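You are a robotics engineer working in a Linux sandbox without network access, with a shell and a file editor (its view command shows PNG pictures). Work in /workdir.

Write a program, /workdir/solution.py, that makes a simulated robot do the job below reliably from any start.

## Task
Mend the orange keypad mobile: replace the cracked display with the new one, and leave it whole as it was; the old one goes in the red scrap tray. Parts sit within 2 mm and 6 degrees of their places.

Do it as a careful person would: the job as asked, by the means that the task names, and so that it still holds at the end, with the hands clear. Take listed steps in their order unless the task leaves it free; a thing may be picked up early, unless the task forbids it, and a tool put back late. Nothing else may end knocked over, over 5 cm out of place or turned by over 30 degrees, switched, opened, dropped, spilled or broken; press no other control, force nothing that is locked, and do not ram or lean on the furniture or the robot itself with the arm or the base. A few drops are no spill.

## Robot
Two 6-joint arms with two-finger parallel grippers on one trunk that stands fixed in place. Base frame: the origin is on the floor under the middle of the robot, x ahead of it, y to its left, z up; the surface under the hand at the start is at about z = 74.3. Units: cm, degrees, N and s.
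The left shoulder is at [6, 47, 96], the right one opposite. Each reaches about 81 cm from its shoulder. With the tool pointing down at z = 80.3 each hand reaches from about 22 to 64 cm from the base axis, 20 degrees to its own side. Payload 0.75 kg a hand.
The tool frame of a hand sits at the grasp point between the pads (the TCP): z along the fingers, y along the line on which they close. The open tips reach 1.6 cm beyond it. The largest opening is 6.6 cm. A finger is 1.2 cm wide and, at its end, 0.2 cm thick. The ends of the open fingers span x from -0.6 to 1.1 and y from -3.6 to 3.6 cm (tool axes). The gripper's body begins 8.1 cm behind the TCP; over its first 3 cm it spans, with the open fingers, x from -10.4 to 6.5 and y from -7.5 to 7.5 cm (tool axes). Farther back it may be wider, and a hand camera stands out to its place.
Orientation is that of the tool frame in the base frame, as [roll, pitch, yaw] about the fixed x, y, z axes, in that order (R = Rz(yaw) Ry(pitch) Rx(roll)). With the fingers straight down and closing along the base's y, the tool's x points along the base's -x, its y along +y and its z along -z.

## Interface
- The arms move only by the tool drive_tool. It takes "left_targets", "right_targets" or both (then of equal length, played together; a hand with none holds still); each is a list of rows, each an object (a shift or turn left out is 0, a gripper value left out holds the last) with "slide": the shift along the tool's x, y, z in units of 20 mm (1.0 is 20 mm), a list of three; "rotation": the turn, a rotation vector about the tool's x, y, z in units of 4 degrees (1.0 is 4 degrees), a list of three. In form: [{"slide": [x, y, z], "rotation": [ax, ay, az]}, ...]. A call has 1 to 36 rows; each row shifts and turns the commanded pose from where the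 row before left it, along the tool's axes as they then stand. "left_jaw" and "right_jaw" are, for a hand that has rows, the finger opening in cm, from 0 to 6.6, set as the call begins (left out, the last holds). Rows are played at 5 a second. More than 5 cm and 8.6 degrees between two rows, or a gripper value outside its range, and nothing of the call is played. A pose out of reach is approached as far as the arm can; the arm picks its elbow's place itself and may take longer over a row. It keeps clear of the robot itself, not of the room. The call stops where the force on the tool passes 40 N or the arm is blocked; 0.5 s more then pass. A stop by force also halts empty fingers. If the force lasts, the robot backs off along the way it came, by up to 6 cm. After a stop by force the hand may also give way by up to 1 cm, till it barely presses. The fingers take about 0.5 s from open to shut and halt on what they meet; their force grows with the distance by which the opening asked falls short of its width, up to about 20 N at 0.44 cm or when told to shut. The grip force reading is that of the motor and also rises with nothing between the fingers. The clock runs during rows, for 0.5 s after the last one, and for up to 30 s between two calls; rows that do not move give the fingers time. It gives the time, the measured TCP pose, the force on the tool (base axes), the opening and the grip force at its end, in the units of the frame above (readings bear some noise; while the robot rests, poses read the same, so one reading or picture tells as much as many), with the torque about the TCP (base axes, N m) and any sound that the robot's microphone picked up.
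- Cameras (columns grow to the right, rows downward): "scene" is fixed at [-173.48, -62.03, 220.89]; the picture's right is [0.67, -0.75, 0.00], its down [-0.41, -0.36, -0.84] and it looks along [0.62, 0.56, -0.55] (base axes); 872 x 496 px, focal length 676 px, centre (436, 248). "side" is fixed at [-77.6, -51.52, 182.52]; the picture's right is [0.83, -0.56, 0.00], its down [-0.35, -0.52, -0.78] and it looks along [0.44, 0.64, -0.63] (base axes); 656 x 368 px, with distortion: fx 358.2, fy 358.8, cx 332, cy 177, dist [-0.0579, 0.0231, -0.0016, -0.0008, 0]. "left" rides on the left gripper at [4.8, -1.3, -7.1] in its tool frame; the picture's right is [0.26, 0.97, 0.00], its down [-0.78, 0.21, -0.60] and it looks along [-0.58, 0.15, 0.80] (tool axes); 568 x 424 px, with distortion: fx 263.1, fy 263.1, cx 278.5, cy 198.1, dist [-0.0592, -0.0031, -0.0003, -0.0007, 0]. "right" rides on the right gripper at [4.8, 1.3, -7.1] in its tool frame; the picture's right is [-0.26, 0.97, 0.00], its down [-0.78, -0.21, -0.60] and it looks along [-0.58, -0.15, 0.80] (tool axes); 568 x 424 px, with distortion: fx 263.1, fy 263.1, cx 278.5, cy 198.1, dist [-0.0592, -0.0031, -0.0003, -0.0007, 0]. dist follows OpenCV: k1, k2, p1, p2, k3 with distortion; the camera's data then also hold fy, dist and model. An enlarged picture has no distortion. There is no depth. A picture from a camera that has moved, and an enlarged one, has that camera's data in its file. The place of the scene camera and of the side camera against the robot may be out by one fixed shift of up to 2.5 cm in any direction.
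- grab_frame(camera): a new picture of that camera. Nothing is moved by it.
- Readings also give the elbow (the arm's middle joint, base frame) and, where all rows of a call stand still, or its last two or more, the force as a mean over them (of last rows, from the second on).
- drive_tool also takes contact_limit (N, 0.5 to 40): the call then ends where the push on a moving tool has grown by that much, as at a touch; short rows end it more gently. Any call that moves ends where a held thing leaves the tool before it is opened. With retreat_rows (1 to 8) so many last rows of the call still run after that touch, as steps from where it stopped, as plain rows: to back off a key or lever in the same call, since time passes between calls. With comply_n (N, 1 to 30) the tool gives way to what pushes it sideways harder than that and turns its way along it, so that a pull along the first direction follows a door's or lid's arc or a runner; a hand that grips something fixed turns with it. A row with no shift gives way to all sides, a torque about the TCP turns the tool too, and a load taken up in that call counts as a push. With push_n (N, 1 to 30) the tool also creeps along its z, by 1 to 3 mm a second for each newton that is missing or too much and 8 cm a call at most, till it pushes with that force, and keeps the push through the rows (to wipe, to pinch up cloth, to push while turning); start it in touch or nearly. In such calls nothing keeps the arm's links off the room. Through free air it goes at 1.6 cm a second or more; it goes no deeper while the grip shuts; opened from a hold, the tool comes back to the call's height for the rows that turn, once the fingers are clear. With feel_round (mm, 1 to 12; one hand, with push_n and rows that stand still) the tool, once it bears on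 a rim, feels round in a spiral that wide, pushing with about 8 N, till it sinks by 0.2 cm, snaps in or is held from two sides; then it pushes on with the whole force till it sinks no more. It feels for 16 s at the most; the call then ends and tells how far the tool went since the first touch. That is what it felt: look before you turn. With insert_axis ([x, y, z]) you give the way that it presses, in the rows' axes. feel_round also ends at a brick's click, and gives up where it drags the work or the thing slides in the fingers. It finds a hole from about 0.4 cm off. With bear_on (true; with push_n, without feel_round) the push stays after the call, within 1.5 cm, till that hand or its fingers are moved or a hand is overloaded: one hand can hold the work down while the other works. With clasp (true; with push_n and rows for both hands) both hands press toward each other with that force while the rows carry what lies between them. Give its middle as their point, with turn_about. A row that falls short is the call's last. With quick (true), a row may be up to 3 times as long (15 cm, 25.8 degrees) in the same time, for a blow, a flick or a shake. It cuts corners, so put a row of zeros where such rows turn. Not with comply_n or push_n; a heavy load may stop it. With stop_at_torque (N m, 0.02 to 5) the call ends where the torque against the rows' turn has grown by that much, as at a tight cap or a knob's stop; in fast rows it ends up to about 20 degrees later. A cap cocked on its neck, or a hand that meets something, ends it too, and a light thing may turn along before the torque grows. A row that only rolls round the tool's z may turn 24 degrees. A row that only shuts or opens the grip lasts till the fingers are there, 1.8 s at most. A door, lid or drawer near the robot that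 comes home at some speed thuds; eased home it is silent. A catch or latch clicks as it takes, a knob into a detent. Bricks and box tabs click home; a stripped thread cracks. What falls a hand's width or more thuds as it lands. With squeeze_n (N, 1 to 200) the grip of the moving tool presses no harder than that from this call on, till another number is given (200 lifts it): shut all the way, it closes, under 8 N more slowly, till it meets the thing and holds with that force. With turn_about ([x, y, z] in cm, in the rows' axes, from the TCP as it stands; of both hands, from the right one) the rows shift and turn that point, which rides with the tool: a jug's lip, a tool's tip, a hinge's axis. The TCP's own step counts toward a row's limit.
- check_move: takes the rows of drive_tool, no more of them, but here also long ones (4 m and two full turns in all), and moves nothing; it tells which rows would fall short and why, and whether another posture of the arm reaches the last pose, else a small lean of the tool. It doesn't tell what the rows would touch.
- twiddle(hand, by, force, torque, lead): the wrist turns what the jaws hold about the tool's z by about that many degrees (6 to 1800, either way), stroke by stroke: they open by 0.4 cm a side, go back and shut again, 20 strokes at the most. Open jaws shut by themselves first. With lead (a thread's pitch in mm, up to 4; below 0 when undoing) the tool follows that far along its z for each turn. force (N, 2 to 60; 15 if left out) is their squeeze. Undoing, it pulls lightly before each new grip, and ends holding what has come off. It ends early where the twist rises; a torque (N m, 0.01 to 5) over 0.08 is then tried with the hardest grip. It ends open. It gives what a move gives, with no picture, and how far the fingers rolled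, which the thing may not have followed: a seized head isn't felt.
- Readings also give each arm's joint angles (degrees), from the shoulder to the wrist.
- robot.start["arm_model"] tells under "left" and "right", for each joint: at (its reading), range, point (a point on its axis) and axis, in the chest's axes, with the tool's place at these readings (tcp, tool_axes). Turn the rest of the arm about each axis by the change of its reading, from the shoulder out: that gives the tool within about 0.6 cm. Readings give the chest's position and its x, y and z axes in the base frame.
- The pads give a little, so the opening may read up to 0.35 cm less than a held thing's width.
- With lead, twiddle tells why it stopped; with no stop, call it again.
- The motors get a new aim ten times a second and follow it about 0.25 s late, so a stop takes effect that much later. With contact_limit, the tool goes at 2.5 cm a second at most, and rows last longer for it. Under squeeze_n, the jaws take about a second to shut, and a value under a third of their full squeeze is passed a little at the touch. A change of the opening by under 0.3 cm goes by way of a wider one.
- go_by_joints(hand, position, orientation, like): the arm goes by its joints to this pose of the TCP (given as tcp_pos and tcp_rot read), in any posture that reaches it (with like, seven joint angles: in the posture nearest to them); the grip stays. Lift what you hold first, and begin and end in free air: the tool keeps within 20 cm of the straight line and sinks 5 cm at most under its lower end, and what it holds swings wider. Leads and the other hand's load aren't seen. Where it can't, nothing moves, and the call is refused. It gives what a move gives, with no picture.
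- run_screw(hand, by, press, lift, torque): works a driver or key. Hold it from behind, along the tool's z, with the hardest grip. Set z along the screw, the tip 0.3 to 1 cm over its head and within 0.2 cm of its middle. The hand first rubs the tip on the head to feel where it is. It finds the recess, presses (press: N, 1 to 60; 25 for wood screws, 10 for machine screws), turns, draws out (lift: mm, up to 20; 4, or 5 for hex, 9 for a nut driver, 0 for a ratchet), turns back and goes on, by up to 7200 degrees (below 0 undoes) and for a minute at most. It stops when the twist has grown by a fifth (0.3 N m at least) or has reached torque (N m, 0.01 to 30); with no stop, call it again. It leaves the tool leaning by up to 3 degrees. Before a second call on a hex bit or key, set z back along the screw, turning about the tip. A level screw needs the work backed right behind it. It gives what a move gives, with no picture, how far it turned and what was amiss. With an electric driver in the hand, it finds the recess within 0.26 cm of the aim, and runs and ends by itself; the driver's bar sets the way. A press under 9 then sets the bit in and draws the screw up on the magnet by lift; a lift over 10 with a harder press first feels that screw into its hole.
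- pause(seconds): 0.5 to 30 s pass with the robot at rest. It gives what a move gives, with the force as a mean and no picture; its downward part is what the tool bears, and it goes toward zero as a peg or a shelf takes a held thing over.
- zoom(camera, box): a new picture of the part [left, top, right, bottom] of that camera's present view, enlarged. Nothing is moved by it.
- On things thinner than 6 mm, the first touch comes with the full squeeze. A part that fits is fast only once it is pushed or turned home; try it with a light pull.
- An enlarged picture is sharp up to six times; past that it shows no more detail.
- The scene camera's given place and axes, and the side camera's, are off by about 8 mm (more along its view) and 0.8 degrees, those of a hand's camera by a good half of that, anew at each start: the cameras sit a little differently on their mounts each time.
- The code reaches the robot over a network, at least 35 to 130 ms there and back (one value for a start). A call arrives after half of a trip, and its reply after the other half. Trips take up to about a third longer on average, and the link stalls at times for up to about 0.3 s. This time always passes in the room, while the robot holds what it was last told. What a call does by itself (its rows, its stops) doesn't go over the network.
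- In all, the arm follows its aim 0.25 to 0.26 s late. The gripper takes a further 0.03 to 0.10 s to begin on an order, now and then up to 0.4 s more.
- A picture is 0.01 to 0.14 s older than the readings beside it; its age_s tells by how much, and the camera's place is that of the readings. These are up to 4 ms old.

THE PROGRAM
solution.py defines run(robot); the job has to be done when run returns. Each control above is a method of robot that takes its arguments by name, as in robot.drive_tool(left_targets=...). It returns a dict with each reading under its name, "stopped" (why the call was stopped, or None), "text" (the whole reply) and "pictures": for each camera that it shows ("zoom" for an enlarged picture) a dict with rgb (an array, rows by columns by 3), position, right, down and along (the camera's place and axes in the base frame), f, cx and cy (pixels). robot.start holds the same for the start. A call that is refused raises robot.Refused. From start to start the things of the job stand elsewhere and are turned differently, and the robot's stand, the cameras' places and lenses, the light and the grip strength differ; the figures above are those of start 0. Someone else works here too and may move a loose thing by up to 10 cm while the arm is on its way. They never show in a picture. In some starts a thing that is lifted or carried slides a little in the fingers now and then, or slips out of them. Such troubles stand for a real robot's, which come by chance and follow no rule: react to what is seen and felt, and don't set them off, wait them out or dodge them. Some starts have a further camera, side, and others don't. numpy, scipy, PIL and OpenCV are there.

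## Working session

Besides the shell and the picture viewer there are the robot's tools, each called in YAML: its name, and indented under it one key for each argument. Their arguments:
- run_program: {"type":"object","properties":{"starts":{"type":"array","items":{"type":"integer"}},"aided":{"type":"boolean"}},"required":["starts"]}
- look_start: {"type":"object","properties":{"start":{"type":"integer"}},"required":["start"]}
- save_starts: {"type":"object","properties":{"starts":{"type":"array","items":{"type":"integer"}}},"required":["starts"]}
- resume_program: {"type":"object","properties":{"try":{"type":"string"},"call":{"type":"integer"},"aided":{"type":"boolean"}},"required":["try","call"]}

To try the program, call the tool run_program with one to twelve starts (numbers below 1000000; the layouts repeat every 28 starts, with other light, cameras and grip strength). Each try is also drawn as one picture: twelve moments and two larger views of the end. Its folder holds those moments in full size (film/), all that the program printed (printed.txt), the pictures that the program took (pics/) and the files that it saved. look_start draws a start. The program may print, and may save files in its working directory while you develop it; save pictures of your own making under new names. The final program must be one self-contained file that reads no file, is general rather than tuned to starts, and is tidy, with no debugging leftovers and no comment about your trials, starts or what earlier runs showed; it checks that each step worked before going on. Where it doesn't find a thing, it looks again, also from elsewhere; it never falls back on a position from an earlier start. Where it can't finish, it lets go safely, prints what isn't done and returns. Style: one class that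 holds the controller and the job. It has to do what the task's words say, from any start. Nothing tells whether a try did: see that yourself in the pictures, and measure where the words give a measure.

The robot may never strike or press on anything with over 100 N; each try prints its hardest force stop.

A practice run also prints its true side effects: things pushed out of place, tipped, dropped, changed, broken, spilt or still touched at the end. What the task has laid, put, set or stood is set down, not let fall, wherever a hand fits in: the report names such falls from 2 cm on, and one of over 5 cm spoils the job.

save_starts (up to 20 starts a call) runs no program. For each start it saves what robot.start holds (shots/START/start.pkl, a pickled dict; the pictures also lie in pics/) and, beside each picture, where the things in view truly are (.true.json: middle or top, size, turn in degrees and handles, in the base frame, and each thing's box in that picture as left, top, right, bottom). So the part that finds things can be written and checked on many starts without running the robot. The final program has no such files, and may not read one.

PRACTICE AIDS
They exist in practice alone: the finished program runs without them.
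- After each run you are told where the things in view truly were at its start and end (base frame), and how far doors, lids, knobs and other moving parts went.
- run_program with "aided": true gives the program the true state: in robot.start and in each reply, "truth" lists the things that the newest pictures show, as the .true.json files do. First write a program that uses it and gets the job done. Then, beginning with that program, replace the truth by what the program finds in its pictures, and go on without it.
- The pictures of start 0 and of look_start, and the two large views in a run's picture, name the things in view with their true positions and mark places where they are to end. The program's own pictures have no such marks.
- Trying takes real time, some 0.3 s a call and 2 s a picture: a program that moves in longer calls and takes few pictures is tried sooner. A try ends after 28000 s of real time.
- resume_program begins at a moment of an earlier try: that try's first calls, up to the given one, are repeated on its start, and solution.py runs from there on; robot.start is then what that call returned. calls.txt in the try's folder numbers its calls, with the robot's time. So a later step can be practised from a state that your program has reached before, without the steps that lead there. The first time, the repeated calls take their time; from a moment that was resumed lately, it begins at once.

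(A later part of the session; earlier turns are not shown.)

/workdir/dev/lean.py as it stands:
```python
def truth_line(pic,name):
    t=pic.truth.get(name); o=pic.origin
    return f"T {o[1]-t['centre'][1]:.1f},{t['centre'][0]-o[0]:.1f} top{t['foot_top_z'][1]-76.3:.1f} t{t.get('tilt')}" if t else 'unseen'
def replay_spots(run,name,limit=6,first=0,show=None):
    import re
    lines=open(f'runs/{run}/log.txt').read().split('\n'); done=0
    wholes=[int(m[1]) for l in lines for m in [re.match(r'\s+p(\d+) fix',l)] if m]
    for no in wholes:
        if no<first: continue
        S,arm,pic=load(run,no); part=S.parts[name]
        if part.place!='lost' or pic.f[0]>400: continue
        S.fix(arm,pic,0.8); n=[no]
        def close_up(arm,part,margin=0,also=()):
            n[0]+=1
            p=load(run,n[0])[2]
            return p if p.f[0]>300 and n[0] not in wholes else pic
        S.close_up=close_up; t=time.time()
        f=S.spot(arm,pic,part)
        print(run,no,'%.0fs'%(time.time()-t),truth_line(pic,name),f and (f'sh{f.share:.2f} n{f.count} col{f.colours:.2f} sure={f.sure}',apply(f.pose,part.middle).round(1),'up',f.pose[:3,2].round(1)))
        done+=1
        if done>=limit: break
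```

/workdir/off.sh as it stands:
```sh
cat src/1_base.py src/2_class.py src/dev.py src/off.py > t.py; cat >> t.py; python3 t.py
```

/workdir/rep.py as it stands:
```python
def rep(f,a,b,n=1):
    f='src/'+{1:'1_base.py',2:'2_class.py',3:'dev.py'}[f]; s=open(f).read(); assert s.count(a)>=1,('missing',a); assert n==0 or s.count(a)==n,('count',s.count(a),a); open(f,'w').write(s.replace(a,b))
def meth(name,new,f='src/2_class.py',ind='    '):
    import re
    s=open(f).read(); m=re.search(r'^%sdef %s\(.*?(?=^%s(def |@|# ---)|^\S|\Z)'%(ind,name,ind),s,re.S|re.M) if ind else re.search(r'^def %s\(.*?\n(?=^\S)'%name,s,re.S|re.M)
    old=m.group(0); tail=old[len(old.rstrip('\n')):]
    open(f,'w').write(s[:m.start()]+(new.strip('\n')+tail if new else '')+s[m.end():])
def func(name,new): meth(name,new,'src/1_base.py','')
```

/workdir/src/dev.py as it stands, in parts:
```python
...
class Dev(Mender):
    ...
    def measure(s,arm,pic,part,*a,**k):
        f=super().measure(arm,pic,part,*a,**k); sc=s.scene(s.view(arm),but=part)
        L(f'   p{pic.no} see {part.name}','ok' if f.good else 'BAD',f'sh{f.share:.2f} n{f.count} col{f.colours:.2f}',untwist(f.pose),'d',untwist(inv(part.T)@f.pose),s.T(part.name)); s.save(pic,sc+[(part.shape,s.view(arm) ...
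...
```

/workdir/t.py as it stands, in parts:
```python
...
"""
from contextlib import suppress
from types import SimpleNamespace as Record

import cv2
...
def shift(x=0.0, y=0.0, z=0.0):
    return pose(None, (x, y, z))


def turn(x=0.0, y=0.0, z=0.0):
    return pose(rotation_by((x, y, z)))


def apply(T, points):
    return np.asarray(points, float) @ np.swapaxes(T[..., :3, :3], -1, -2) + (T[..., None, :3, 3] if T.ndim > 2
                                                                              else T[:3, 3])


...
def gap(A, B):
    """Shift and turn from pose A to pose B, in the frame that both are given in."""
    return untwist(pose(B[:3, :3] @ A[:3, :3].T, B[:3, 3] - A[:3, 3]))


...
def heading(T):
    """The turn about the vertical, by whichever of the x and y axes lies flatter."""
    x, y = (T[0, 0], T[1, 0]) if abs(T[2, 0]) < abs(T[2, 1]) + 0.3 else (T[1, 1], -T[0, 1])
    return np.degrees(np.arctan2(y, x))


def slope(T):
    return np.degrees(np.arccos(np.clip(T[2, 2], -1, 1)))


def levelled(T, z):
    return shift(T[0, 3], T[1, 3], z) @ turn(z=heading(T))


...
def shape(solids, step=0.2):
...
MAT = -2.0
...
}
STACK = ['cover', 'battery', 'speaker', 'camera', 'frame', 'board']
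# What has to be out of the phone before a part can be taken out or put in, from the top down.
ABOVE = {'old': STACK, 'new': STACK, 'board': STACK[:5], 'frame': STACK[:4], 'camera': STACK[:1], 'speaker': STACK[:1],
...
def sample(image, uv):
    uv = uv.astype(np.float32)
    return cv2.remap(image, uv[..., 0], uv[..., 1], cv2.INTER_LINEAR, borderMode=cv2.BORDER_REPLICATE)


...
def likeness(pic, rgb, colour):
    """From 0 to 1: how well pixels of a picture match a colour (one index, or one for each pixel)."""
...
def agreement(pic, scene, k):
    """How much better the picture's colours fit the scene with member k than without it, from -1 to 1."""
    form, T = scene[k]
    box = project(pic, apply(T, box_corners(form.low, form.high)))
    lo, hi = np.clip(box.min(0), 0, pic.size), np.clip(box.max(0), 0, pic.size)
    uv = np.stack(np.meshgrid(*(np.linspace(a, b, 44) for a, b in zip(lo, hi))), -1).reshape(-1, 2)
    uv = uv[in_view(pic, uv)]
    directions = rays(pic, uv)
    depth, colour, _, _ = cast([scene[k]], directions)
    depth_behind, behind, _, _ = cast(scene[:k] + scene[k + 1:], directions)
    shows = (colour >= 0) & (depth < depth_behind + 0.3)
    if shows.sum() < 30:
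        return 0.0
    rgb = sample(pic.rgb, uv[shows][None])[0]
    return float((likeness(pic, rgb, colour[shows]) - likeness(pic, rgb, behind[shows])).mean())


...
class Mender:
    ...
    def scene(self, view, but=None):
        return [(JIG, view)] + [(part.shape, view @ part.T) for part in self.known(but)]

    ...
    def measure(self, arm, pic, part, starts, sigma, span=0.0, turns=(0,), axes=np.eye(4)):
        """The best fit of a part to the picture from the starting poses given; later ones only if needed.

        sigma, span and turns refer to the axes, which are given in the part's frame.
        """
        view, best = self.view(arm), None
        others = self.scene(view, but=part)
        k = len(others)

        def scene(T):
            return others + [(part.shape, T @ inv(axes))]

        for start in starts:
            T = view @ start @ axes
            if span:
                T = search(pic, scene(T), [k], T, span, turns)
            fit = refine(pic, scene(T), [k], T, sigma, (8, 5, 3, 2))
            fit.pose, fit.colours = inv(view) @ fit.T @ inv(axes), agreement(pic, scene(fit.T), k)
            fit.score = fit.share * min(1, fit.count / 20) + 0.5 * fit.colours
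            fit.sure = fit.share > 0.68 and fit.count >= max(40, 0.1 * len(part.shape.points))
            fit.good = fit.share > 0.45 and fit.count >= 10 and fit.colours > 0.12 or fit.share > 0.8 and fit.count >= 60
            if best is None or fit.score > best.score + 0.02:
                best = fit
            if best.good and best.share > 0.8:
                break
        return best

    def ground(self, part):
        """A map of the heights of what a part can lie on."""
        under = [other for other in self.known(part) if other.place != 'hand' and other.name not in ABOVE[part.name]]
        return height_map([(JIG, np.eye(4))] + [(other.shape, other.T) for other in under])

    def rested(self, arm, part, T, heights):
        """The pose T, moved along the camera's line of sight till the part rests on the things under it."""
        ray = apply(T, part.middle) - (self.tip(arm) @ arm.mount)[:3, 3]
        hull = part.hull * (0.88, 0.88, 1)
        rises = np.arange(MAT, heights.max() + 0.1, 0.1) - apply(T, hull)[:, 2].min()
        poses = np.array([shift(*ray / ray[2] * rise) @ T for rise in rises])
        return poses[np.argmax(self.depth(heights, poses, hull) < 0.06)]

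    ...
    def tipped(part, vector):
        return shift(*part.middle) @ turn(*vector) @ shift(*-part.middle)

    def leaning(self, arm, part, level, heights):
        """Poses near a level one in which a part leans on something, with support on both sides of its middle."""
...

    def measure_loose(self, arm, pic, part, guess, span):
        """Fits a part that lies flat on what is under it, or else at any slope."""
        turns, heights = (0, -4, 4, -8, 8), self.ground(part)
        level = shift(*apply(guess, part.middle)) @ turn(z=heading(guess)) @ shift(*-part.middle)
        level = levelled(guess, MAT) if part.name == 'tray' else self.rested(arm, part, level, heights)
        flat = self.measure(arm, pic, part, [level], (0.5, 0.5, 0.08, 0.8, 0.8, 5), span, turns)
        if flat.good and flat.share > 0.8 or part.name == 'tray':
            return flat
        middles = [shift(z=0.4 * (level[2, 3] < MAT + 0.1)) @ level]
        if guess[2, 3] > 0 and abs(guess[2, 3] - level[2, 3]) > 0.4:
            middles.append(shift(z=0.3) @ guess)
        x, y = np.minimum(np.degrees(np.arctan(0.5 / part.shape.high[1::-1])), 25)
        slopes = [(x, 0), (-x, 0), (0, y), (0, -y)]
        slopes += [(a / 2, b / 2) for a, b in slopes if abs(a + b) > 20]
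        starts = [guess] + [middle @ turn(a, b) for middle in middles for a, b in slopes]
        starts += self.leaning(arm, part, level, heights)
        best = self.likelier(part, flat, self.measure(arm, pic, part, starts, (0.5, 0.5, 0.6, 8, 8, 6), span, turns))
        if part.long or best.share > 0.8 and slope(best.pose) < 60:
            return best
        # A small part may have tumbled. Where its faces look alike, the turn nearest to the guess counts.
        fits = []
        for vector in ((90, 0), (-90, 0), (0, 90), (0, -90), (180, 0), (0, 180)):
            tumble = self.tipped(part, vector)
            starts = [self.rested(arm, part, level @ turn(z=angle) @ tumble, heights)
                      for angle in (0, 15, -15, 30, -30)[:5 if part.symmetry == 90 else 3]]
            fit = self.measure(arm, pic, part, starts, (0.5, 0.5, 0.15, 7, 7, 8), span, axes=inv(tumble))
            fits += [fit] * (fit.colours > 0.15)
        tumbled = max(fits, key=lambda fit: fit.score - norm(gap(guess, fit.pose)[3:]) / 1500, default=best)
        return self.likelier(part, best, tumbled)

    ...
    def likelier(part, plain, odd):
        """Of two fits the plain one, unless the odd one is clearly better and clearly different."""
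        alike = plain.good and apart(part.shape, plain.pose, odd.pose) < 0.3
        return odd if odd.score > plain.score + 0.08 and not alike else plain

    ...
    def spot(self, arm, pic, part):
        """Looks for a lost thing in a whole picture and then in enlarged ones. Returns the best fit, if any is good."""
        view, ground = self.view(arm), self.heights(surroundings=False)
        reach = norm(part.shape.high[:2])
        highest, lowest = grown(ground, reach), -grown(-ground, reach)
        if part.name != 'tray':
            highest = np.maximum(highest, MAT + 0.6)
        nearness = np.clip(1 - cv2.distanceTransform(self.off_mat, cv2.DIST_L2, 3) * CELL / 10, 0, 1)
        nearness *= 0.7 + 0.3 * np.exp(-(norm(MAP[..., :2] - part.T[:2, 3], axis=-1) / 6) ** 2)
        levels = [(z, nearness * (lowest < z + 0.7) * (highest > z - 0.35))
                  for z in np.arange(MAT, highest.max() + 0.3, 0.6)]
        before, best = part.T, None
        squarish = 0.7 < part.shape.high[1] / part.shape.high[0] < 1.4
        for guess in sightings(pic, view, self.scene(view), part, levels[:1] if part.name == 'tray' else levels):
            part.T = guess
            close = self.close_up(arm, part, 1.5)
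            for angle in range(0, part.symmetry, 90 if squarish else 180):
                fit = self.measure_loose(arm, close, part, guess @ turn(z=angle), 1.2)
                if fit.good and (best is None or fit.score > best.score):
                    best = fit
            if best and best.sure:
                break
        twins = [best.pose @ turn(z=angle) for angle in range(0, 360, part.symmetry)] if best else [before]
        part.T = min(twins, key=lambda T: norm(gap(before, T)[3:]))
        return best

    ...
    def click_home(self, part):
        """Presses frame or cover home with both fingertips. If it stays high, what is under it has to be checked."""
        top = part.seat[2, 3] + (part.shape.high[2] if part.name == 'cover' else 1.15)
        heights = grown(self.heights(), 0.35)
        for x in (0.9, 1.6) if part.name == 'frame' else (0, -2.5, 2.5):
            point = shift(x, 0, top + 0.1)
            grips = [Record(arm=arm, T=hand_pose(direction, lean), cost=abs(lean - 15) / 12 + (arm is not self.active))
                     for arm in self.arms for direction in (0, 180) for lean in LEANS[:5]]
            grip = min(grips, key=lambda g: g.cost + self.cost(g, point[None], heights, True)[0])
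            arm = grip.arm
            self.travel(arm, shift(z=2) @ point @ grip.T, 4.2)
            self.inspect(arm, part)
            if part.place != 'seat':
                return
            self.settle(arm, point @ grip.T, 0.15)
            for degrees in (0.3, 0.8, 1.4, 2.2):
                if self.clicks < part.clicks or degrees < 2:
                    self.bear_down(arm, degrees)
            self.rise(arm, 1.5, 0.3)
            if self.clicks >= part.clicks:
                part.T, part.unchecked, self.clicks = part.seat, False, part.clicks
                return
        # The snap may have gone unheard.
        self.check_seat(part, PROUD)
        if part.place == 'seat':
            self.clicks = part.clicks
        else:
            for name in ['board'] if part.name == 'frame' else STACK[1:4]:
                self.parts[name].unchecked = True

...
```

```bash
cd /workdir && python3 sm.py 038 | cut -c1-170 | head -90; cat v.sh w.sh
```

```text
038_start18 15 picks: fram<s r20 s3 pop | new<l r15 in2 | fram<m l15 in2 snap | came<m r15 in11 !the camera module does not go into its seat. | batt<m l15 in2 | cove<m l1
038_start19 14 picks: cove<s l15 s3 pop | new<l r10 c3.9 in1 | fram<m r15 in3 snap | cove<m l15 in2 snap | END t 673.1 calls 566 pics 111 cpu 99
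038_start20 16 picks: cove<s l15 s3 pop | new<l r15 in11 !the new display does not go into its seat. | fram<m l15 in2 snap | batt<m r15 in4 !a move is out of the right ar
038_start21 15 picks: cove<s r15 s3 pop | new<l r0 c5.3 | fram<m r15 in2 snap | spea<m r15 in3 | cove<m r15 in2 snap | END t 785.0 calls 638 pics 118 cpu 113
038_start22 15 picks: new<l r15 s3 | fram<m r15 in2 snap | batt<m r15 in3 | cove<m r15 in2 snap | END t 742.6 calls 628 pics 116 cpu 108
038_start23 16 picks: cove<s l15 s4 pop | new<l l20 | new<l l20 !the new display is not where it was. | new<l l20 in1 | fram<m l15 in2 snap pop snap | spea<m l15 in4 | co
038_start24 14 picks: cove<s r15 s3 pop | new<l r10 in2 | fram<m r15 in2 snap | came<m r15 in2 | cove<m r15 in2 snap | END t 681.7 calls 556 pics 110 cpu 97
038_start25 15 picks: fram<s l15 pop snap pop | new<l r15 in1 | boar<m l15 in1 !the phone does not look as it should. | boar<l l15 in2 | fram<m l15 s3 in2 snap | came<m l
038_start26 16 picks: cove<s r15 s4 pop | new<l r10 in1 | boar<l r15 in1 | boar<l r15 in1 | fram<m r15 in3 snap | came<m r15 in2 | spea<m r15 in2 | cove<m r15 in2 snap | 
038_start27 52 picks: new<l r48 | new<l r22 c16.6 | new<l r22 c13.0 | new<l r42 c12.9 !the fingers do not get to the new display. | new<l r52 c13.3 | new<l r22 c20.3 | ne
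# sh v.sh RUN 'start pattern' 'end pattern' [max lines] [grep -v args]
awk -v a="$2" -v b="$3" -v m="${4:-60}" '!f&&index($0,a){f=1;print;next} f{print; if(index($0,b))exit}' runs/$1/log.txt | grep -v -e '->' ${5:+-e "$5"} | head -${4:-60} | sed 's/  */ /g; s/ d \[.*TRUE/ T/; s/ d \[.*//; s/ F \[.*, / F/; s/\[ /[/g; s/ call [0-9]* cpu [0-9]*//; s/None //; s/\([ []-\?\)0\./\1./g' | cut -c1-120
# like v.sh, but keeps only the last 'see' line of each picture and drops good fixes
awk -v a="$2" -v b="$3" '!f&&index($0,a){f=1;print;next} f{print; if(index($0,b))exit}' runs/$1/log.txt | grep -v -e '->' -e 'fix . ok' -e '  aim ' | python3 -c "
import sys,re
out=[]
for l in sys.stdin:
    m=re.match(r'\s+(p\d+) see (\w+) \w+ sh(\S+) n(\d+) col(\S+)',l)
    if m:
        sc=float(m[3])+.5*float(m[5])
        if out and out[-1][0]==m[1]:
            if sc>out[-1][1]: out[-1]=(m[1],sc,l)
            continue
        out.append((m[1],sc,l))
    else: out.append((None,0,l))
for o in out: sys.stdout.write(o[2])
" | head -${4:-40} | sed 's/  */ /g; s/ d \[.*TRUE/ T/; s/ d \[.*//; s/ F \[.*, / F/; s/\[ /[/g; s/ call [0-9]* cpu [0-9]*//; s/None //; s/\([ []-\?\)0\./\1./g; s/PRINT Trying again/!!/' | cut -c1-120
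```

```bash
cd /workdir && grep -n "new" runs/038_start27/log.txt | grep -v -e '->' | head -5 | cut -c1-200; sh w.sh 038_start27 'see new' 'fingers do not get' 45
```

```text
13:   p13 see new ok sh0.57 n115 col0.76 [22.27 -0.15 -1.96 -0.04 -0.51  7.7 ] d [ 0.04  0.1   0.04 -0.09 -0.5  -2.3 ] TRUE 22.3,-0.2 z-2.0..-0.4 y8 t11
14:   p13 see new ok sh0.94 n175 col0.75 [22.21 -0.19 -1.33 -5.43 11.56  8.42] d [-0.03  0.07  0.67 -4.4  11.98 -1.54] TRUE 22.3,-0.2 z-2.0..-0.4 y8 t11
15:   p13 see new BAD sh0.33 n62 col0.36 [22.82 -0.53 -2.   -0.34 -0.38 97.33] d [ 0.52 -0.38 -0.   -0.36 -0.34 87.33] TRUE 22.3,-0.2 z-2.0..-0.4 y8 t11
16:   p13 see new BAD sh0.33 n62 col0.37 [22.83 -0.53 -2.01 -2.04 -1.91 97.44] d [ 0.53 -0.38 -0.01 -2.15 -1.68 87.45] TRUE 22.3,-0.2 z-2.0..-0.4 y8 t11
17:   p13 see new ok sh0.56 n29 col0.39 [21.74 -0.78 -0.15 68.88 73.23 77.81] d [-0.59 -0.44  1.85 73.48 65.59 70.55] TRUE 22.3,-0.2 z-2.0..-0.4 y8 t11
 p13 see new ok sh0.94 n47 col0.88 [22.45 1.64 .27 71.93 -67. 77.11] T 22.3,-0.2 z-2.0..-0.4 y8 t11
== pick cover from seat t=92.5 left at [-. -. .4] dir 0 lean 15 cost .0
 p18 see cover ok sh0.96 n499 col0.71 [. . 1.51 .36 -.03 -.02] T .0,0.0 z1.5..2.4 y0 t0
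 settle 4 [-.04 .01 -.08 -.31 .46 -.1 ]
 shut w 5.3 tip [-.03 . 1.8 ]
 ! 108.2 ['heard: pop']
 p19 see cover ok sh0.96 n459 col0.34 [.21 .25 2.28 .86 -.71 .12] T .2,0.2 z2.2..3.3 y0 t1
 held w 5.3 grasp off [.04 -.01 .1 .45 -.51 .18] clicks 1
 carry to [-1.5 -8.75 -2. . -. . ]
 p21 see cover ok sh0.96 n458 col0.80 [-1.34 -8.69 .21 .15 -.02 -.29] T -1.3,-8.7 z0.3..1.3 y0 t0
 settle 3 [-.04 -.06 .09 .04 -.05 -.15]
 let go [-1.54 -8.81 -2.01 .04 -.05 -.15] F1.7]
 p22 see cover ok sh0.97 n491 col0.84 [-1.51 -8.85 -2.1 .3 .32 -.26] T -1.5,-8.9 z-2.0..-1.1 y0 t0
== pick battery from seat t=121.4 left at [-. -. .69] dir 0 lean 15 cost .0
 p23 see battery ok sh1.00 n206 col0.76 [-2.84 -.01 1.01 -.46 .83 .07] T -2.8,0.0 z1.0..2.1 y0 t0
 settle 9 [.07 -.01 . .41 .01 -.12]
 shut w 3.89 tip [-2.82 .04 1.74]
 p24 see battery ok sh0.98 n177 col0.77 [-2.67 .15 1.93 .71 .84 .04] T -2.7,0.2 z1.9..3.1 y0 t1
 held w 3.89 grasp off [-.1 -.03 -. -.12 1.33 .38] clicks 1
 carry to [9.75 -10.25 -2. . -. . ]
 p25 fix l FAILED 18/21 jump [. . . . . .] tip [9.95 -10.31 1.02]
 p26 see battery ok sh1.00 n179 col0.77 [9.87 -10.33 .33 .09 -.3 -.27] T 10.0,-10.4 z0.4..1.6 y0 t2
 settle 2 [-.13 -.18 -.03 -.53 .69 .04]
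 let go [9.61 -10.43 -2.13 -.53 .69 .04] F2.2]
 p27 see battery ok sh1.00 n206 col0.76 [9.61 -10.49 -2.16 -.72 .99 -.03] T 9.7,-10.4 z-2.0..-1.0 y0 t0
== pick speaker from seat t=154.4 left at [-. -. .67] dir 0 lean 15 cost .0
 p28 see speaker ok sh1.00 n129 col0.71 [3.41 .01 1.04 .15 -.95 -.04] T 3.4,0.0 z1.0..2.0 y0 t0
 settle 6 [.01 -.02 .1 -.44 .31 -.09]
 shut w 2.87 tip [3.32 -.01 1.68]
 p29 see speaker ok sh1.00 n113 col0.72 [3.55 .14 1.88 .79 -1.61 .22] T 3.6,0.2 z1.9..3.0 y0 t2
 held w 2.87 grasp off [.05 -.02 -.01 .73 -1.44 .21] clicks 1
 carry to [-11.25 1. -2. . -. . ]
 p31 see speaker ok sh1.00 n113 col0.65 [-11.36 .98 .79 -.05 .13 -.03] T -11.3,1.0 z0.8..1.9 y0 t1
 settle 4 [.07 . .06 .06 -.24 -.32]
 let go [-11.18 1. -2.04 .06 -.24 -.32] F1.1]
 p32 see speaker ok sh1.00 n129 col0.72 [-11.15 1.01 -2.09 .42 -.62 -.91] T -11.1,1.0 z-2.0..-1.0 y-1 t0
== pick camera from seat t=186.2 left at [-.08 -. .67] dir 0 lean 15 cost .0
 p33 see camera ok sh1.00 n99 col0.78 [5.19 -.01 1.01 -.38 .17 .24] T 5.2,0.0 z1.0..2.0 y0 t0
 settle 5 [.09 .01 .05 .17 -.05 .24]
 shut w 1.07 tip [5.16 . 1.73]
 p34 see camera ok sh1.00 n85 col0.62 [5.39 .2 2.04 .47 -.49 -.05] T 5.4,0.2 z2.0..3.0 y0 t1
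 held w 1.07 grasp off [-.1 -.01 .01 -.12 .14 -.26] clicks 1
 carry to [7.5 -6.5 -2. . -. . ]
 p36 see camera ok sh1.00 n84 col0.69 [7.85 -6.75 .72 .28 -.42 -.36] T 7.8,-6.8 z0.7..1.6 y0 t1
 settle 7 [.02 -.08 .22 .09 .1 -.02]
```

View /workdir/runs/038_start27/film.png

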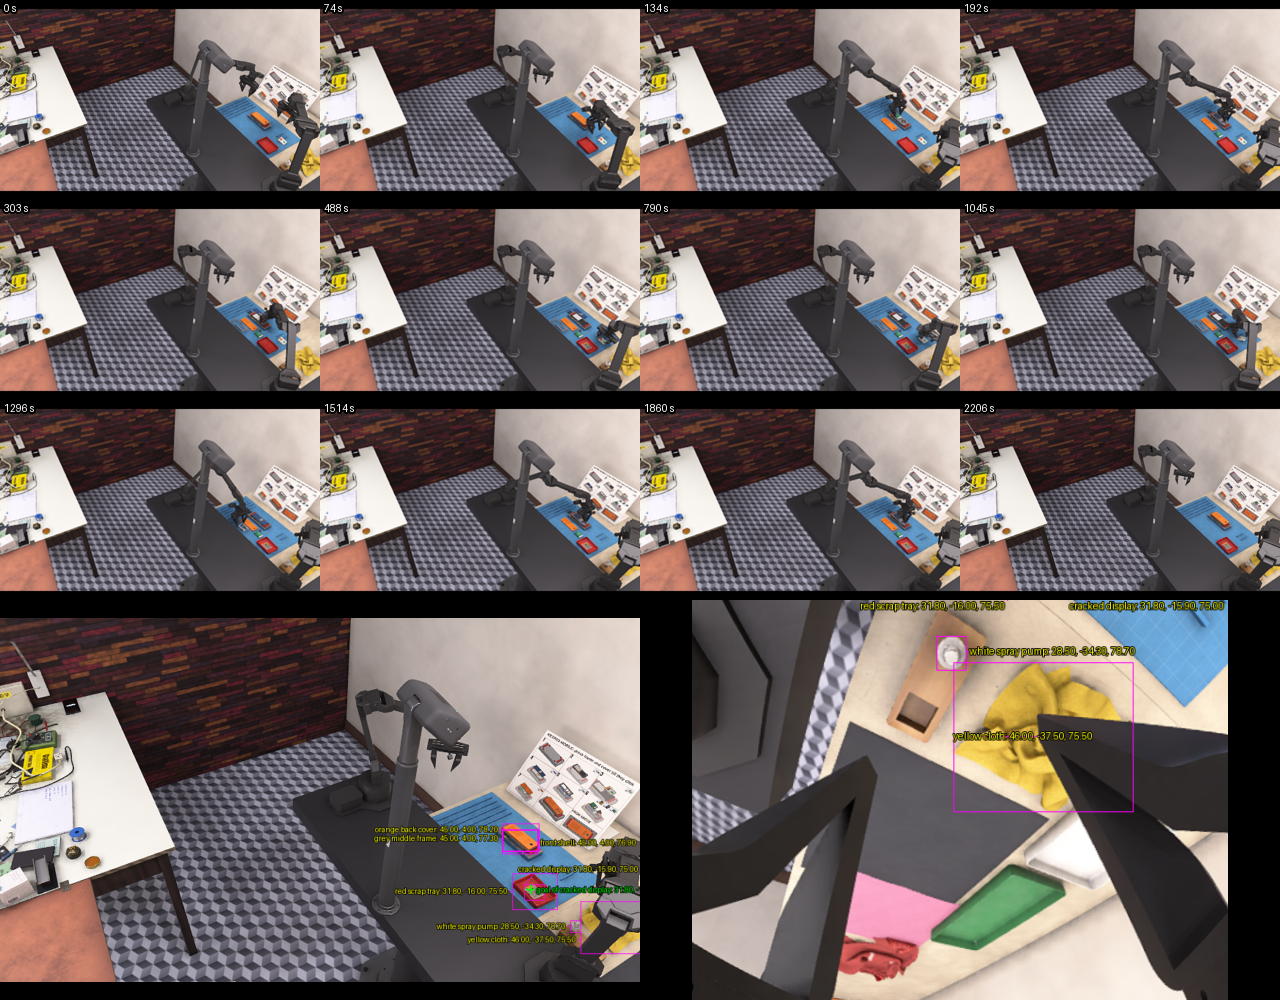

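```bash
cd /workdir && for f in 1_base 2_class; do cp src/$f.py src/$f.bak7; done; python3 - <<'E'
from rep import *
rep(1, '''    """How much better the picture's colours fit the scene with member k than without it, from -1 to 1."""''',
'''    """How much better the picture's colours fit the scene with member k than without it.

    Returns the mean over its pixels, from -1 to 1, and the sum.
    """''')
rep(1, '''        return 0.0
    rgb = sample(pic.rgb, uv[shows][None])[0]
    return float((likeness(pic, rgb, colour[shows]) - likeness(pic, rgb, behind[shows])).mean())
''', '''        return 0.0, 0.0
    rgb = sample(pic.rgb, uv[shows][None])[0]
    gain = likeness(pic, rgb, colour[shows]) - likeness(pic, rgb, behind[shows])
    return float(gain.mean()), float(gain.sum() * np.prod((hi - lo) / 43))
''')
rep(1, """STACK = ['cover', 'battery', 'speaker', 'camera', 'frame', 'board']
""", """SMALL = ['battery', 'speaker', 'camera']
STACK = ['cover', *SMALL, 'frame', 'board']
""")
rep(2, "STACK[1:4]", "SMALL", 2)
rep(2, """            fit.pose, fit.colours = inv(view) @ fit.T @ inv(axes), agreement(pic, scene(fit.T), k)
""", """            fit.pose = inv(view) @ fit.T @ inv(axes)
            fit.colours, fit.explained = agreement(pic, scene(fit.T), k)
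""")
meth('measure_loose', '''    def laid_flat(self, arm, part, guess, heights):
        """The pose in which a part lies flat where the guess shows it."""
        level = shift(*apply(guess, part.middle)) @ turn(z=heading(guess)) @ shift(*-part.middle)
        return levelled(guess, MAT) if part.name == 'tray' else self.rested(arm, part, level, heights)

    def measure_upright(self, arm, pic, part, guess, span):
        """Fits a part that lies flat on what is under it, or else leans."""
        turns, heights = (0, -4, 4, -8, 8), self.ground(part)
        level = self.laid_flat(arm, part, guess, heights)
        flat = self.measure(arm, pic, part, [level], (0.5, 0.5, 0.08, 0.8, 0.8, 5), span, turns)
        if flat.good and flat.share > 0.8 or part.name == 'tray':
            return flat
        middles = [shift(z=0.4 * (level[2, 3] < MAT + 0.1)) @ level]
        if guess[2, 3] > 0 and abs(guess[2, 3] - level[2, 3]) > 0.4:
            middles.append(shift(z=0.3) @ guess)
        x, y = np.minimum(np.degrees(np.arctan(0.5 / part.shape.high[1::-1])), 25)
        slopes = [(x, 0), (-x, 0), (0, y), (0, -y)]
        slopes += [(a / 2, b / 2) for a, b in slopes if abs(a + b) > 20]
        starts = [guess] + [middle @ turn(a, b) for middle in middles for a, b in slopes]
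        starts += self.leaning(arm, part, level, heights)
        return self.likelier(part, flat, self.measure(arm, pic, part, starts, (0.5, 0.5, 0.6, 8, 8, 6), span, turns))

    def measure_loose(self, arm, pic, part, guess, span, angles=(0,)):
        """Fits a part that lies near the guess, turned from it by about one of the angles."""
        best = max((self.measure_upright(arm, pic, part, guess @ turn(z=angle), span) for angle in angles),
                   key=lambda fit: (fit.good, fit.score))
        if part.name not in SMALL or best.share > 0.8 and slope(best.pose) < 60:
            return best
        # A small part may have tumbled. Where its faces look alike, the turn nearest to the guess counts.
        heights, fits = self.ground(part), []
        level = self.laid_flat(arm, part, guess, heights)
        for angle, vector in product(angles, ((90, 0), (-90, 0), (0, 90), (0, -90), (180, 0), (0, 180))):
            tumble = self.tipped(part, vector)
            starts = [self.rested(arm, part, level @ turn(z=angle + aside) @ tumble, heights)
                      for aside in (0, 15, -15, 30, -30)[:5 if part.symmetry == 90 else 3]]
            fit = self.measure(arm, pic, part, starts, (0.5, 0.5, 0.15, 7, 7, 8), span, axes=inv(tumble))
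            if fit.colours > 0.15 and fit.explained > 0.9 * best.explained:
                fits.append(fit)
        tumbled = max(fits, key=lambda fit: fit.score - norm(gap(guess, fit.pose)[3:]) / 1500, default=best)
        return self.likelier(part, best, tumbled)
''')
rep(2, """            close = self.close_up(arm, part, 1.5)
            for angle in range(0, part.symmetry, 90 if squarish else 180):
                fit = self.measure_loose(arm, close, part, guess @ turn(z=angle), 1.2)
                if fit.good and (best is None or fit.score > best.score):
                    best = fit
""", """            fit = self.measure_loose(arm, self.close_up(arm, part, 1.5), part, guess, 1.2, angles)
            if fit.good and (best is None or fit.score > best.score):
                best = fit
""")
rep(2, """        squarish = 0.7 < part.shape.high[1] / part.shape.high[0] < 1.4
""", """        angles = range(0, part.symmetry, 90 if 0.7 < part.shape.high[1] / part.shape.high[0] < 1.4 else 180)
""")
rep(1, "from contextlib import suppress\n", "from contextlib import suppress\nfrom itertools import product\n")
E
grep -n "agreement" src/dev.py src/off.py dev/*.py | head; sh build.sh; (cat dev/lean.py; echo "replay_spots('037_start18','camera',5,42); replay_spots('037_start18','battery',1,28); replay_spots('037_start21','camera',3,137); replay_spots('037_start19','speaker',5,164); replay_spots('038_start27','new',3,1)") | sh off.sh;  sh v.sh 038_start18 'pick camera from mat' 'does not go' 70
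```

```text
037_start18 43 22s T 12.1,-0.9 top-0.8 t90 ('sh0.66 n42 col0.29 sure=False', array([12.3, -1. , -1.5]), 'up', array([1., 0., 0.]))
037_start18 47 1s T 12.1,-0.9 top-0.8 t90 None
037_start18 48 13s T 12.1,-0.9 top-0.8 t90 None
037_start18 51 1s T 12.1,-0.9 top-0.8 t90 None
037_start18 52 8s T 12.1,-0.9 top-0.8 t90 ('sh0.62 n40 col0.73 sure=False', array([12. , -0.9, -1.5]), 'up', array([-1. , -0.1,  0. ]))
037_start18 30 20s T 2.8,-7.2 top0.1 t164 ('sh0.89 n108 col0.90 sure=True', array([ 2.7, -7.4, -1.3]), 'up', array([-0. , -0.3, -1. ]))
037_start21 137 13s T 9.5,-0.2 top-0.8 t90 ('sh0.65 n31 col0.80 sure=False', array([ 9.2, -0.2, -1. ]), 'up', array([-0.1, -1. , -0.1]))
037_start21 140 13s T 9.5,-0.2 top-0.8 t90 ('sh0.59 n20 col0.26 sure=False', array([ 9.4, -0. , -1.3]), 'up', array([-1. ,  0.2, -0. ]))
037_start21 143 13s T 9.5,-0.2 top-0.8 t90 ('sh0.66 n56 col0.77 sure=False', array([ 9.3, -0.3, -1.2]), 'up', array([-0.3, -1. ,  0.1]))
037_start19 165 6s T 5.5,-8.8 top-0.5 t90 ('sh0.69 n27 col0.74 sure=False', array([ 5.5, -8.9, -1.3]), 'up', array([-1. , -0.3, -0. ]))
037_start19 167 15s T 5.5,-8.8 top-0.5 t90 ('sh0.51 n40 col0.73 sure=False', array([ 5.7, -8.7, -1.3]), 'up', array([1. , 0.3, 0. ]))
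037_start19 171 15s T 5.5,-8.8 top-0.5 t90 ('sh0.57 n46 col0.78 sure=False', array([ 5.7, -8.7, -1.3]), 'up', array([1. , 0.3, 0.1]))
037_start19 175 14s T 5.5,-8.8 top-0.5 t90 None
037_start19 179 14s T 5.5,-8.8 top-0.5 t90 ('sh0.81 n35 col0.56 sure=False', array([ 5.4, -8.9, -1.3]), 'up', array([-1. , -0.3, -0. ]))
038_start27 3 12s T 22.3,-0.2 top-0.4 t11 None
038_start27 4 11s T 22.3,-0.2 top-0.4 t11 None
038_start27 9 17s T 22.3,-0.2 top-0.4 t11 None
== pick camera from mat t=473.8 right at [-.08 -. .67] dir 180 lean 15 cost .7
 p77 fix r ok 94/108 jump [-.03 -.05 .02 -.06 -. .08] tip [11.26 -2.01 1.94]
 p78 see camera ok sh0.94 n92 col0.73 [11.23 -2.06 -1.99 -. -.01 1.66] T 11.2,-2.1 z-2.0..-1.1 y0 t0
 settle 9 [.02 .06 -.15 -.27 -.17 -.2 ]
 shut w 1.08 tip [11.15 -2.1 -1.49]
 p79 see camera ok sh0.97 n73 col0.70 [11.02 -1.97 -1.04 .55 -.82 1.82] T 11.0,-2.0 z-0.9..0.1 y2 t1
 held w 1.08 grasp off [.01 -.03 .25 .62 -1.28 .29] clicks 1
 insert 495.7
 carry to [5.2 . 1. . . . ]
 p80 fix r ok 164/199 jump [.01 .02 -.03 -.17 -.1 -.09] tip [4.95 -.07 3.19]
 p80 see camera ok sh1.00 n72 col0.63 [5.02 -.1 2.78 -.18 .04 .23] T 5.0,-0.1 z2.9..3.8 y0 t1
 settle 6 [.02 -.02 .1 .13 .13 .15]
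 p81 fix r ok 155/185 jump [.01 -.02 .01 -.03 -.01 -. ] tip [5.21 -.05 1.69]
 p81 see camera ok sh0.99 n72 col0.63 [5.29 -.08 1.28 -.19 .11 -.15] T 5.3,-0.1 z1.4..2.3 y0 t1
 settle 6 [-.01 -.01 -.1 -.31 -.29 -.06]
 p82 fix r ok 158/199 jump [.01 -.01 -.01 .02 -.01 .02] tip [5.13 .08 1.68]
 p82 see camera ok sh1.00 n73 col0.63 [5.2 .04 1.28 -.21 -.1 .05] T 5.2,0.1 z1.4..2.3 y0 t1
 settle 11 [-.03 -.01 -.01 . .5 .15]
 p83 fix r ok 154/186 jump [-.01 . -. -.04 . -.03] tip [5.23 -.1 1.71]
 p83 see camera ok sh0.97 n71 col0.62 [5.29 -.13 1.31 -.37 .4 .14] T 5.3,-0.1 z1.4..2.4 y0 t1
 settle 8 [.1 .01 .09 .01 .19 .06]
 p84 fix r ok 158/203 jump [.01 . . -. -. .02] tip [5.23 .09 1.71]
 p84 see camera ok sh1.00 n73 col0.63 [5.29 .06 1.31 .12 .45 .16] T 5.3,0.1 z1.4..2.4 y0 t1
 settle 9 [.06 .01 -.03 -.59 -.04 -.06]
 p85 fix r ok 161/200 jump [.01 .02 .01 .04 -.02 -.01] tip [5.18 .01 1.66]
 p85 see camera ok sh1.00 n73 col0.64 [5.23 -.03 1.27 -.84 .28 -.18] T 5.2,0.0 z1.3..2.3 y-1 t2
 settle 6 [-.07 -.05 .08 -.25 .46 .15]
 p86 fix r ok 159/200 jump [-.02 -.01 . -.01 -. -.03] tip [5.21 -.06 1.68]
 p86 see camera ok sh1.00 n73 col0.62 [5.26 -.1 1.3 -.59 .46 .02] T 5.3,-0.1 z1.4..2.3 y0 t2
 settle 10 [-.12 -.06 -.03 .18 .62 . ]
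 p87 fix r ok 152/192 jump [-. -. -.02 .03 -. .04] tip [5.03 .09 1.7 ]
 p87 see camera ok sh1.00 n73 col0.60 [5.08 .06 1.32 .11 .65 -. ] T 5.1,0.1 z1.4..2.4 y0 t2
 settle 8 [-.05 .05 .1 -.19 .47 .02]
 p88 fix r ok 158/198 jump [.01 .02 -. -. .01 .01] tip [5.18 -.05 1.67]
 p88 see camera ok sh1.00 n73 col0.61 [5.22 -.09 1.3 -.8 .32 .01] T 5.2,-0.1 z1.3..2.3 y0 t2
 settle 7 [-.04 .03 .08 -.03 .18 -.09]
 p89 fix r ok 160/203 jump [-.04 .02 . .01 .02 -.01] tip [5.2 .01 1.67]
 p89 see camera ok sh1.00 n72 col0.62 [5.24 -.02 1.3 -.33 .06 -.02] T 5.3,0.0 z1.3..2.3 y-1 t3
 settle 5 [.09 -.04 -.01 -.33 .16 -.11]
 p90 fix r ok 157/200 jump [.02 -.02 .01 -.03 -.04 .04] tip [5.19 -.03 1.66]
 p90 see camera ok sh1.00 n72 col0.60 [5.23 -.06 1.29 -.33 .37 -.19] T 5.3,0.0 z1.3..2.3 y-1 t3
PRINT Trying again: the camera module does not go into its seat.
```

```bash
cd /workdir && sh v.sh 038_start27 'pick camera from mat' 'xxxx' 400 | grep -v -e 'fix . ok' -e 'settle' | head -52
```

```text
== pick camera from mat t=1355.5 left at [-.08 . .67] dir 0 lean 15 cost .0
 p155 see camera ok sh1.00 n98 col0.58 [7.54 -6.62 -2.01 -.01 -.06 .13] T 7.5,-6.6 z-2.0..-1.1 y0 t0
 shut w 1.08 tip [7.41 -6.68 -1.65]
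 p156 see camera ok sh1.00 n74 col0.68 [7.77 -6.56 -1.22 .62 -.75 .13] T 7.8,-6.5 z-1.1..-0.1 y0 t1
 held w 1.08 grasp off [.04 -.02 .37 -.05 -.22 .19] clicks 1
 insert 1376.8
 carry to [5.2 . 1. . . . ]
 p157 see camera ok sh1.00 n71 col0.79 [4.86 .11 2.52 -.18 -.05 .1 ] T 4.9,0.1 z2.5..3.5 y0 t0
 p158 see camera ok sh0.99 n70 col0.71 [5.21 -. 1.35 .03 -.01 .19] T 5.2,0.0 z1.4..2.3 y0 t0
 p159 see camera ok sh0.97 n69 col0.72 [5.09 -.01 1.39 .09 .23 .08] T 5.1,0.0 z1.4..2.3 y0 t0
 p160 see camera ok sh0.97 n69 col0.72 [5.22 -. 1.35 .11 -.29 .09] T 5.3,0.0 z1.3..2.3 y0 t1
 p161 see camera ok sh0.99 n70 col0.71 [5.17 .17 1.42 .44 -.2 -.02] T 5.2,0.2 z1.4..2.4 y-1 t1
 p162 see camera ok sh1.00 n71 col0.71 [5.14 .01 1.35 .1 -. -.16] T 5.2,0.0 z1.3..2.3 y-1 t1
 p163 see camera ok sh0.99 n70 col0.75 [4.99 -.25 1.42 -.95 .82 .09] T 5.0,-0.2 z1.4..2.4 y-1 t1
 p164 see camera ok sh1.00 n71 col0.71 [5.13 .02 1.34 -.16 .32 -.12] T 5.2,0.0 z1.4..2.3 y-1 t0
 p165 see camera ok sh1.00 n71 col0.71 [5.02 -.18 1.42 -.15 .37 -.16] T 5.1,-0.2 z1.4..2.4 y-1 t0
 p166 see camera ok sh0.99 n70 col0.71 [5.17 -.09 1.35 -.44 -.27 -. ] T 5.2,-0.1 z1.4..2.3 y-1 t1
 p167 see camera ok sh0.99 n70 col0.71 [5.11 .01 1.34 -.38 -.02 .16] T 5.2,0.0 z1.4..2.3 y0 t1
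PRINT Trying again: the camera module does not go into its seat.
 carry to [6.75 -6.5 -2. . -. . ]
 p169 see camera ok sh1.00 n74 col0.71 [6.72 -6.59 .17 .07 .2 -.39] T 6.7,-6.6 z0.1..1.1 y-1 t1
 let go [6.68 -6.66 -2.03 -.3 .21 .2 ] F2.9]
 p170 see camera ok sh1.00 n98 col0.57 [6.75 -6.71 -1.98 -.38 .04 -.13] T 6.7,-6.7 z-2.0..-1.1 y-1 t0
 aim .8 s [.03 -.01 .05 -.1 -.11 .08]
== pick camera from mat t=1545.5 left at [-.08 -. .67] dir 0 lean 15 cost .0
 p172 see camera ok sh1.00 n98 col0.57 [6.71 -6.68 -1.99 -.05 -.01 -.27] T 6.7,-6.7 z-2.0..-1.1 y-1 t0
 shut w 1.09 tip [6.52 -6.83 -1.75]
 p173 see camera ok sh1.00 n72 col0.67 [6.94 -6.71 -1. .61 -.54 -.34] T 7.0,-6.7 z-0.8..0.1 y-1 t1
 held w 1.08 grasp off [.08 -.04 .51 .68 -.08 -.09] clicks 1
 insert 1560.8
 carry to [5.2 . 1. . . . ]
 p174 see camera ok sh0.99 n68 col0.78 [5.09 .11 2.69 .07 .59 .25] T 5.2,0.2 z2.8..3.7 y0 t1
 p175 see camera ok sh1.00 n68 col0.70 [5.29 -.07 1.56 -.3 .35 -.13] T 5.4,0.0 z1.6..2.6 y0 t1
 p176 see camera ok sh1.00 n68 col0.71 [5.21 .09 1.58 .41 -.04 .15] T 5.3,0.1 z1.6..2.6 y0 t2
 p177 see camera ok sh1.00 n68 col0.71 [5.2 -.07 1.57 .13 .53 -.08] T 5.3,-0.1 z1.6..2.6 y0 t1
 p178 see camera ok sh1.00 n68 col0.73 [5.39 .38 1.6 .42 -.98 .43] T 5.4,0.4 z1.6..2.6 y0 t3
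 p179 see camera ok sh1.00 n68 col0.72 [5.12 -.03 1.59 .15 .02 .18] T 5.2,0.0 z1.6..2.6 y0 t2
 p180 see camera ok sh1.00 n68 col0.72 [5.35 .09 1.58 .26 -.44 .12] T 5.4,0.1 z1.6..2.6 y0 t3
 p181 see camera ok sh1.00 n67 col0.71 [5.14 .12 1.6 .05 -.14 -.17] T 5.2,0.1 z1.6..2.6 y0 t2
 p182 see camera ok sh1.00 n68 col0.71 [5.25 -.03 1.62 .79 -.02 .05] T 5.3,0.0 z1.6..2.6 y0 t2
 p183 see camera ok sh1.00 n68 col0.71 [5.34 -.08 1.63 -.51 -.92 -.01] T 5.4,-0.1 z1.6..2.6 y0 t3
 p184 see camera ok sh0.99 n66 col0.73 [5.05 .01 1.61 .19 .13 .14] T 5.1,0.0 z1.6..2.6 y0 t2
PRINT Trying again: the camera module does not go into its seat.
 carry to [7.5 -6.5 -2. . -. . ]
 p186 see camera ok sh1.00 n71 col0.70 [7.63 -6.87 .36 -.31 -.21 -.16] T 7.6,-6.9 z0.3..1.3 y0 t2
 let go [7.58 -6.61 -1.85 -.3 .31 -.11] F6.0]
 p187 see camera ok sh1.00 n98 col0.54 [7.65 -6.6 -1.96 -.09 -.17 .09] T 7.6,-6.6 z-2.0..-1.1 y0 t0
 aim .9 s [-.05 .03 .04 .1 .1 -.08]
== pick camera from mat t=1740.4 left at [-.08 -. .67] dir 0 lean 15 cost .0
 p189 see camera ok sh1.00 n98 col0.56 [7.52 -6.63 -1.99 -.04 . -.57] T 7.6,-6.6 z-2.0..-1.1 y0 t0
 shut w 1.08 tip [7.31 -6.86 -1.59]
 p190 see camera ok sh1.00 n76 col0.67 [7.63 -6.78 -1.19 .3 -.09 -.74] T 7.7,-6.8 z-1.0..0.0 y0 t0
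```

```bash
cd /workdir && sh v.sh 038_start20 'pick new from' 'xxxx' 400 | grep -v -e 'fix . ok' | head -52
```

```text
== pick new from loose t=303.4 right at [-1. -.04 .19] dir 180 lean 15 cost 1.8
 p52 fix r FAILED 0/18 jump [. . . . . .] tip [13.23 3.48 1.66]
 p53 see new ok sh0.55 n102 col0.86 [13.77 4.42 -1.75 .4 -.67 36.66] T 13.7,4.2 z-2.0..-0.8 y37 t6
 p53 see new ok sh1.00 n167 col0.87 [13.79 4.39 -1.64 -3.21 -6.6 36.43] T 13.7,4.2 z-2.0..-0.8 y37 t6
 settle 5 [. .05 .07 .04 .13 -.01]
 shut w 4.07 tip [13.08 3.74 -1.49]
 p54 see new ok sh0.91 n150 col0.55 [13.61 4.65 -.75 -4.57 -4.79 36.76] T 13.6,4.4 z-1.1..0.2 y37 t8
 held w 4.07 grasp off [-.06 -.07 .11 -1.49 2.14 .37] clicks 0
 insert 319.9
 carry to [3.2 . .3 . . . ]
 p55 see new ok sh0.99 n147 col0.63 [3.23 -.12 2.04 -1. .37 .34] T 3.3,-0.1 z1.9..2.6 y0 t2
 settle 7 [.05 .02 .01 .07 . -.07]
 p56 see new ok sh0.91 n132 col0.75 [3.23 -.04 .6 -.89 -.36 .01] T 3.3,0.0 z0.5..1.2 y0 t1
 settle 12 [-.02 .04 .09 -.02 .15 .03]
 p57 see new ok sh1.00 n165 col0.73 [3.25 -.04 .88 -.58 -.17 .11] T 3.3,0.0 z0.8..1.4 y0 t1
 settle 11 [.08 -. .05 -.38 -.17 -.03]
 p58 see new ok sh1.00 n164 col0.74 [3.28 -.1 .9 -.48 -.34 -.03] T 3.3,-0.1 z0.8..1.4 y0 t0
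 settle 7 [-.07 .01 .05 -.2 .16 .01]
 p59 see new ok sh1.00 n163 col0.74 [3.13 .19 .94 .02 .06 . ] T 3.2,0.2 z0.9..1.4 y0 t0
 settle 6 [.07 . -. -.09 .36 .24]
 p60 see new ok sh0.98 n161 col0.75 [3.23 -.04 .63 -.19 .23 .04] T 3.3,-0.1 z0.6..1.2 y0 t0
 settle 11 [. -.03 -.11 -.38 -.08 -.04]
 p61 see new ok sh0.93 n153 col0.75 [3.23 -.04 .64 -.44 -.21 .03] T 3.3,-0.1 z0.6..1.2 y0 t0
 settle 12 [.04 -.04 -.21 -.24 -.11 -.02]
 p62 see new ok sh0.91 n146 col0.75 [3.22 .02 .63 -.24 -.15 -.11] T 3.3,0.0 z0.6..1.1 y0 t0
 settle 7 [-.11 .08 .13 .43 .46 -.07]
 p63 see new ok sh0.96 n158 col0.75 [3.22 -.04 .65 .24 .08 -.03] T 3.3,0.0 z0.6..1.2 y0 t0
 settle 8 [-.04 -.03 -.04 -.24 .06 -.03]
 p64 see new ok sh0.96 n158 col0.76 [3.23 -.04 .61 -.46 -.01 .02] T 3.3,-0.1 z0.6..1.1 y0 t0
 settle 8 [.02 .04 -.03 -.25 -.11 -.24]
 p65 see new ok sh1.00 n144 col0.74 [3.13 .05 .63 -.35 -.17 -.1 ] T 3.2,0.0 z0.6..1.1 y0 t0
PRINT Trying again: the new display does not go into its seat.
 carry to [7.5 8.5 -2. -. . -. ]
 p67 see new ok sh1.00 n165 col0.69 [7.54 8.72 .81 .37 .22 -.25] T 7.5,8.7 z0.8..1.3 y0 t0
 settle 5 [.05 .21 .44 -.22 -.18 -.07]
 let go [7.55 8.71 -1.65 -.22 -.18 -.07] F8.9]
 p68 see new ok sh1.00 n182 col0.91 [7.59 8.68 -1.95 -.21 -.04 -.07] T 7.6,8.7 z-2.0..-1.5 y0 t0
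 aim .8 s [-.02 -.06 -.14 -. .1 .01]
== pick new from mat t=491.5 right at [-.4 -. .17] dir 180 lean 15 cost .2
 p70 see new ok sh1.00 n171 col0.93 [7.58 8.71 -1.92 .12 .13 -.17] T 7.6,8.7 z-2.0..-1.5 y0 t0
 settle 5 [-.07 .17 .09 .16 .12 .17]
 shut w 4.1 tip [7.15 8.93 -1.62]
 p71 see new ok sh1.00 n152 col0.66 [7.51 9.07 -1.17 1.18 .1 .2 ] T 7.5,9.0 z-1.3..-0.7 y0 t1
 held w 4.1 grasp off [.01 -.02 -.08 .51 -.25 .23] clicks 0
 insert 505.5
 carry to [3.2 . .3 . . . ]
 p72 see new ok sh0.98 n135 col0.70 [3.18 -.28 1.65 .06 -.05 .03] T 3.2,-0.3 z1.6..2.1 y0 t0
 settle 6 [-.06 .03 -.04 -.23 .45 .02]
 p73 see new ok sh1.00 n153 col0.83 [3.22 -.03 .4 -.64 -.22 -.01] T 3.2,0.0 z0.3..0.9 y0 t1
 let go [3.22 -.03 .4 -.64 -.22 -.01] F6.1]
 p74 see new ok sh1.00 n171 col0.89 [3.22 -.02 .36 -.06 .18 -.08] T 3.2,0.0 z0.3..0.8 y0 t0
 check new 525.5
```

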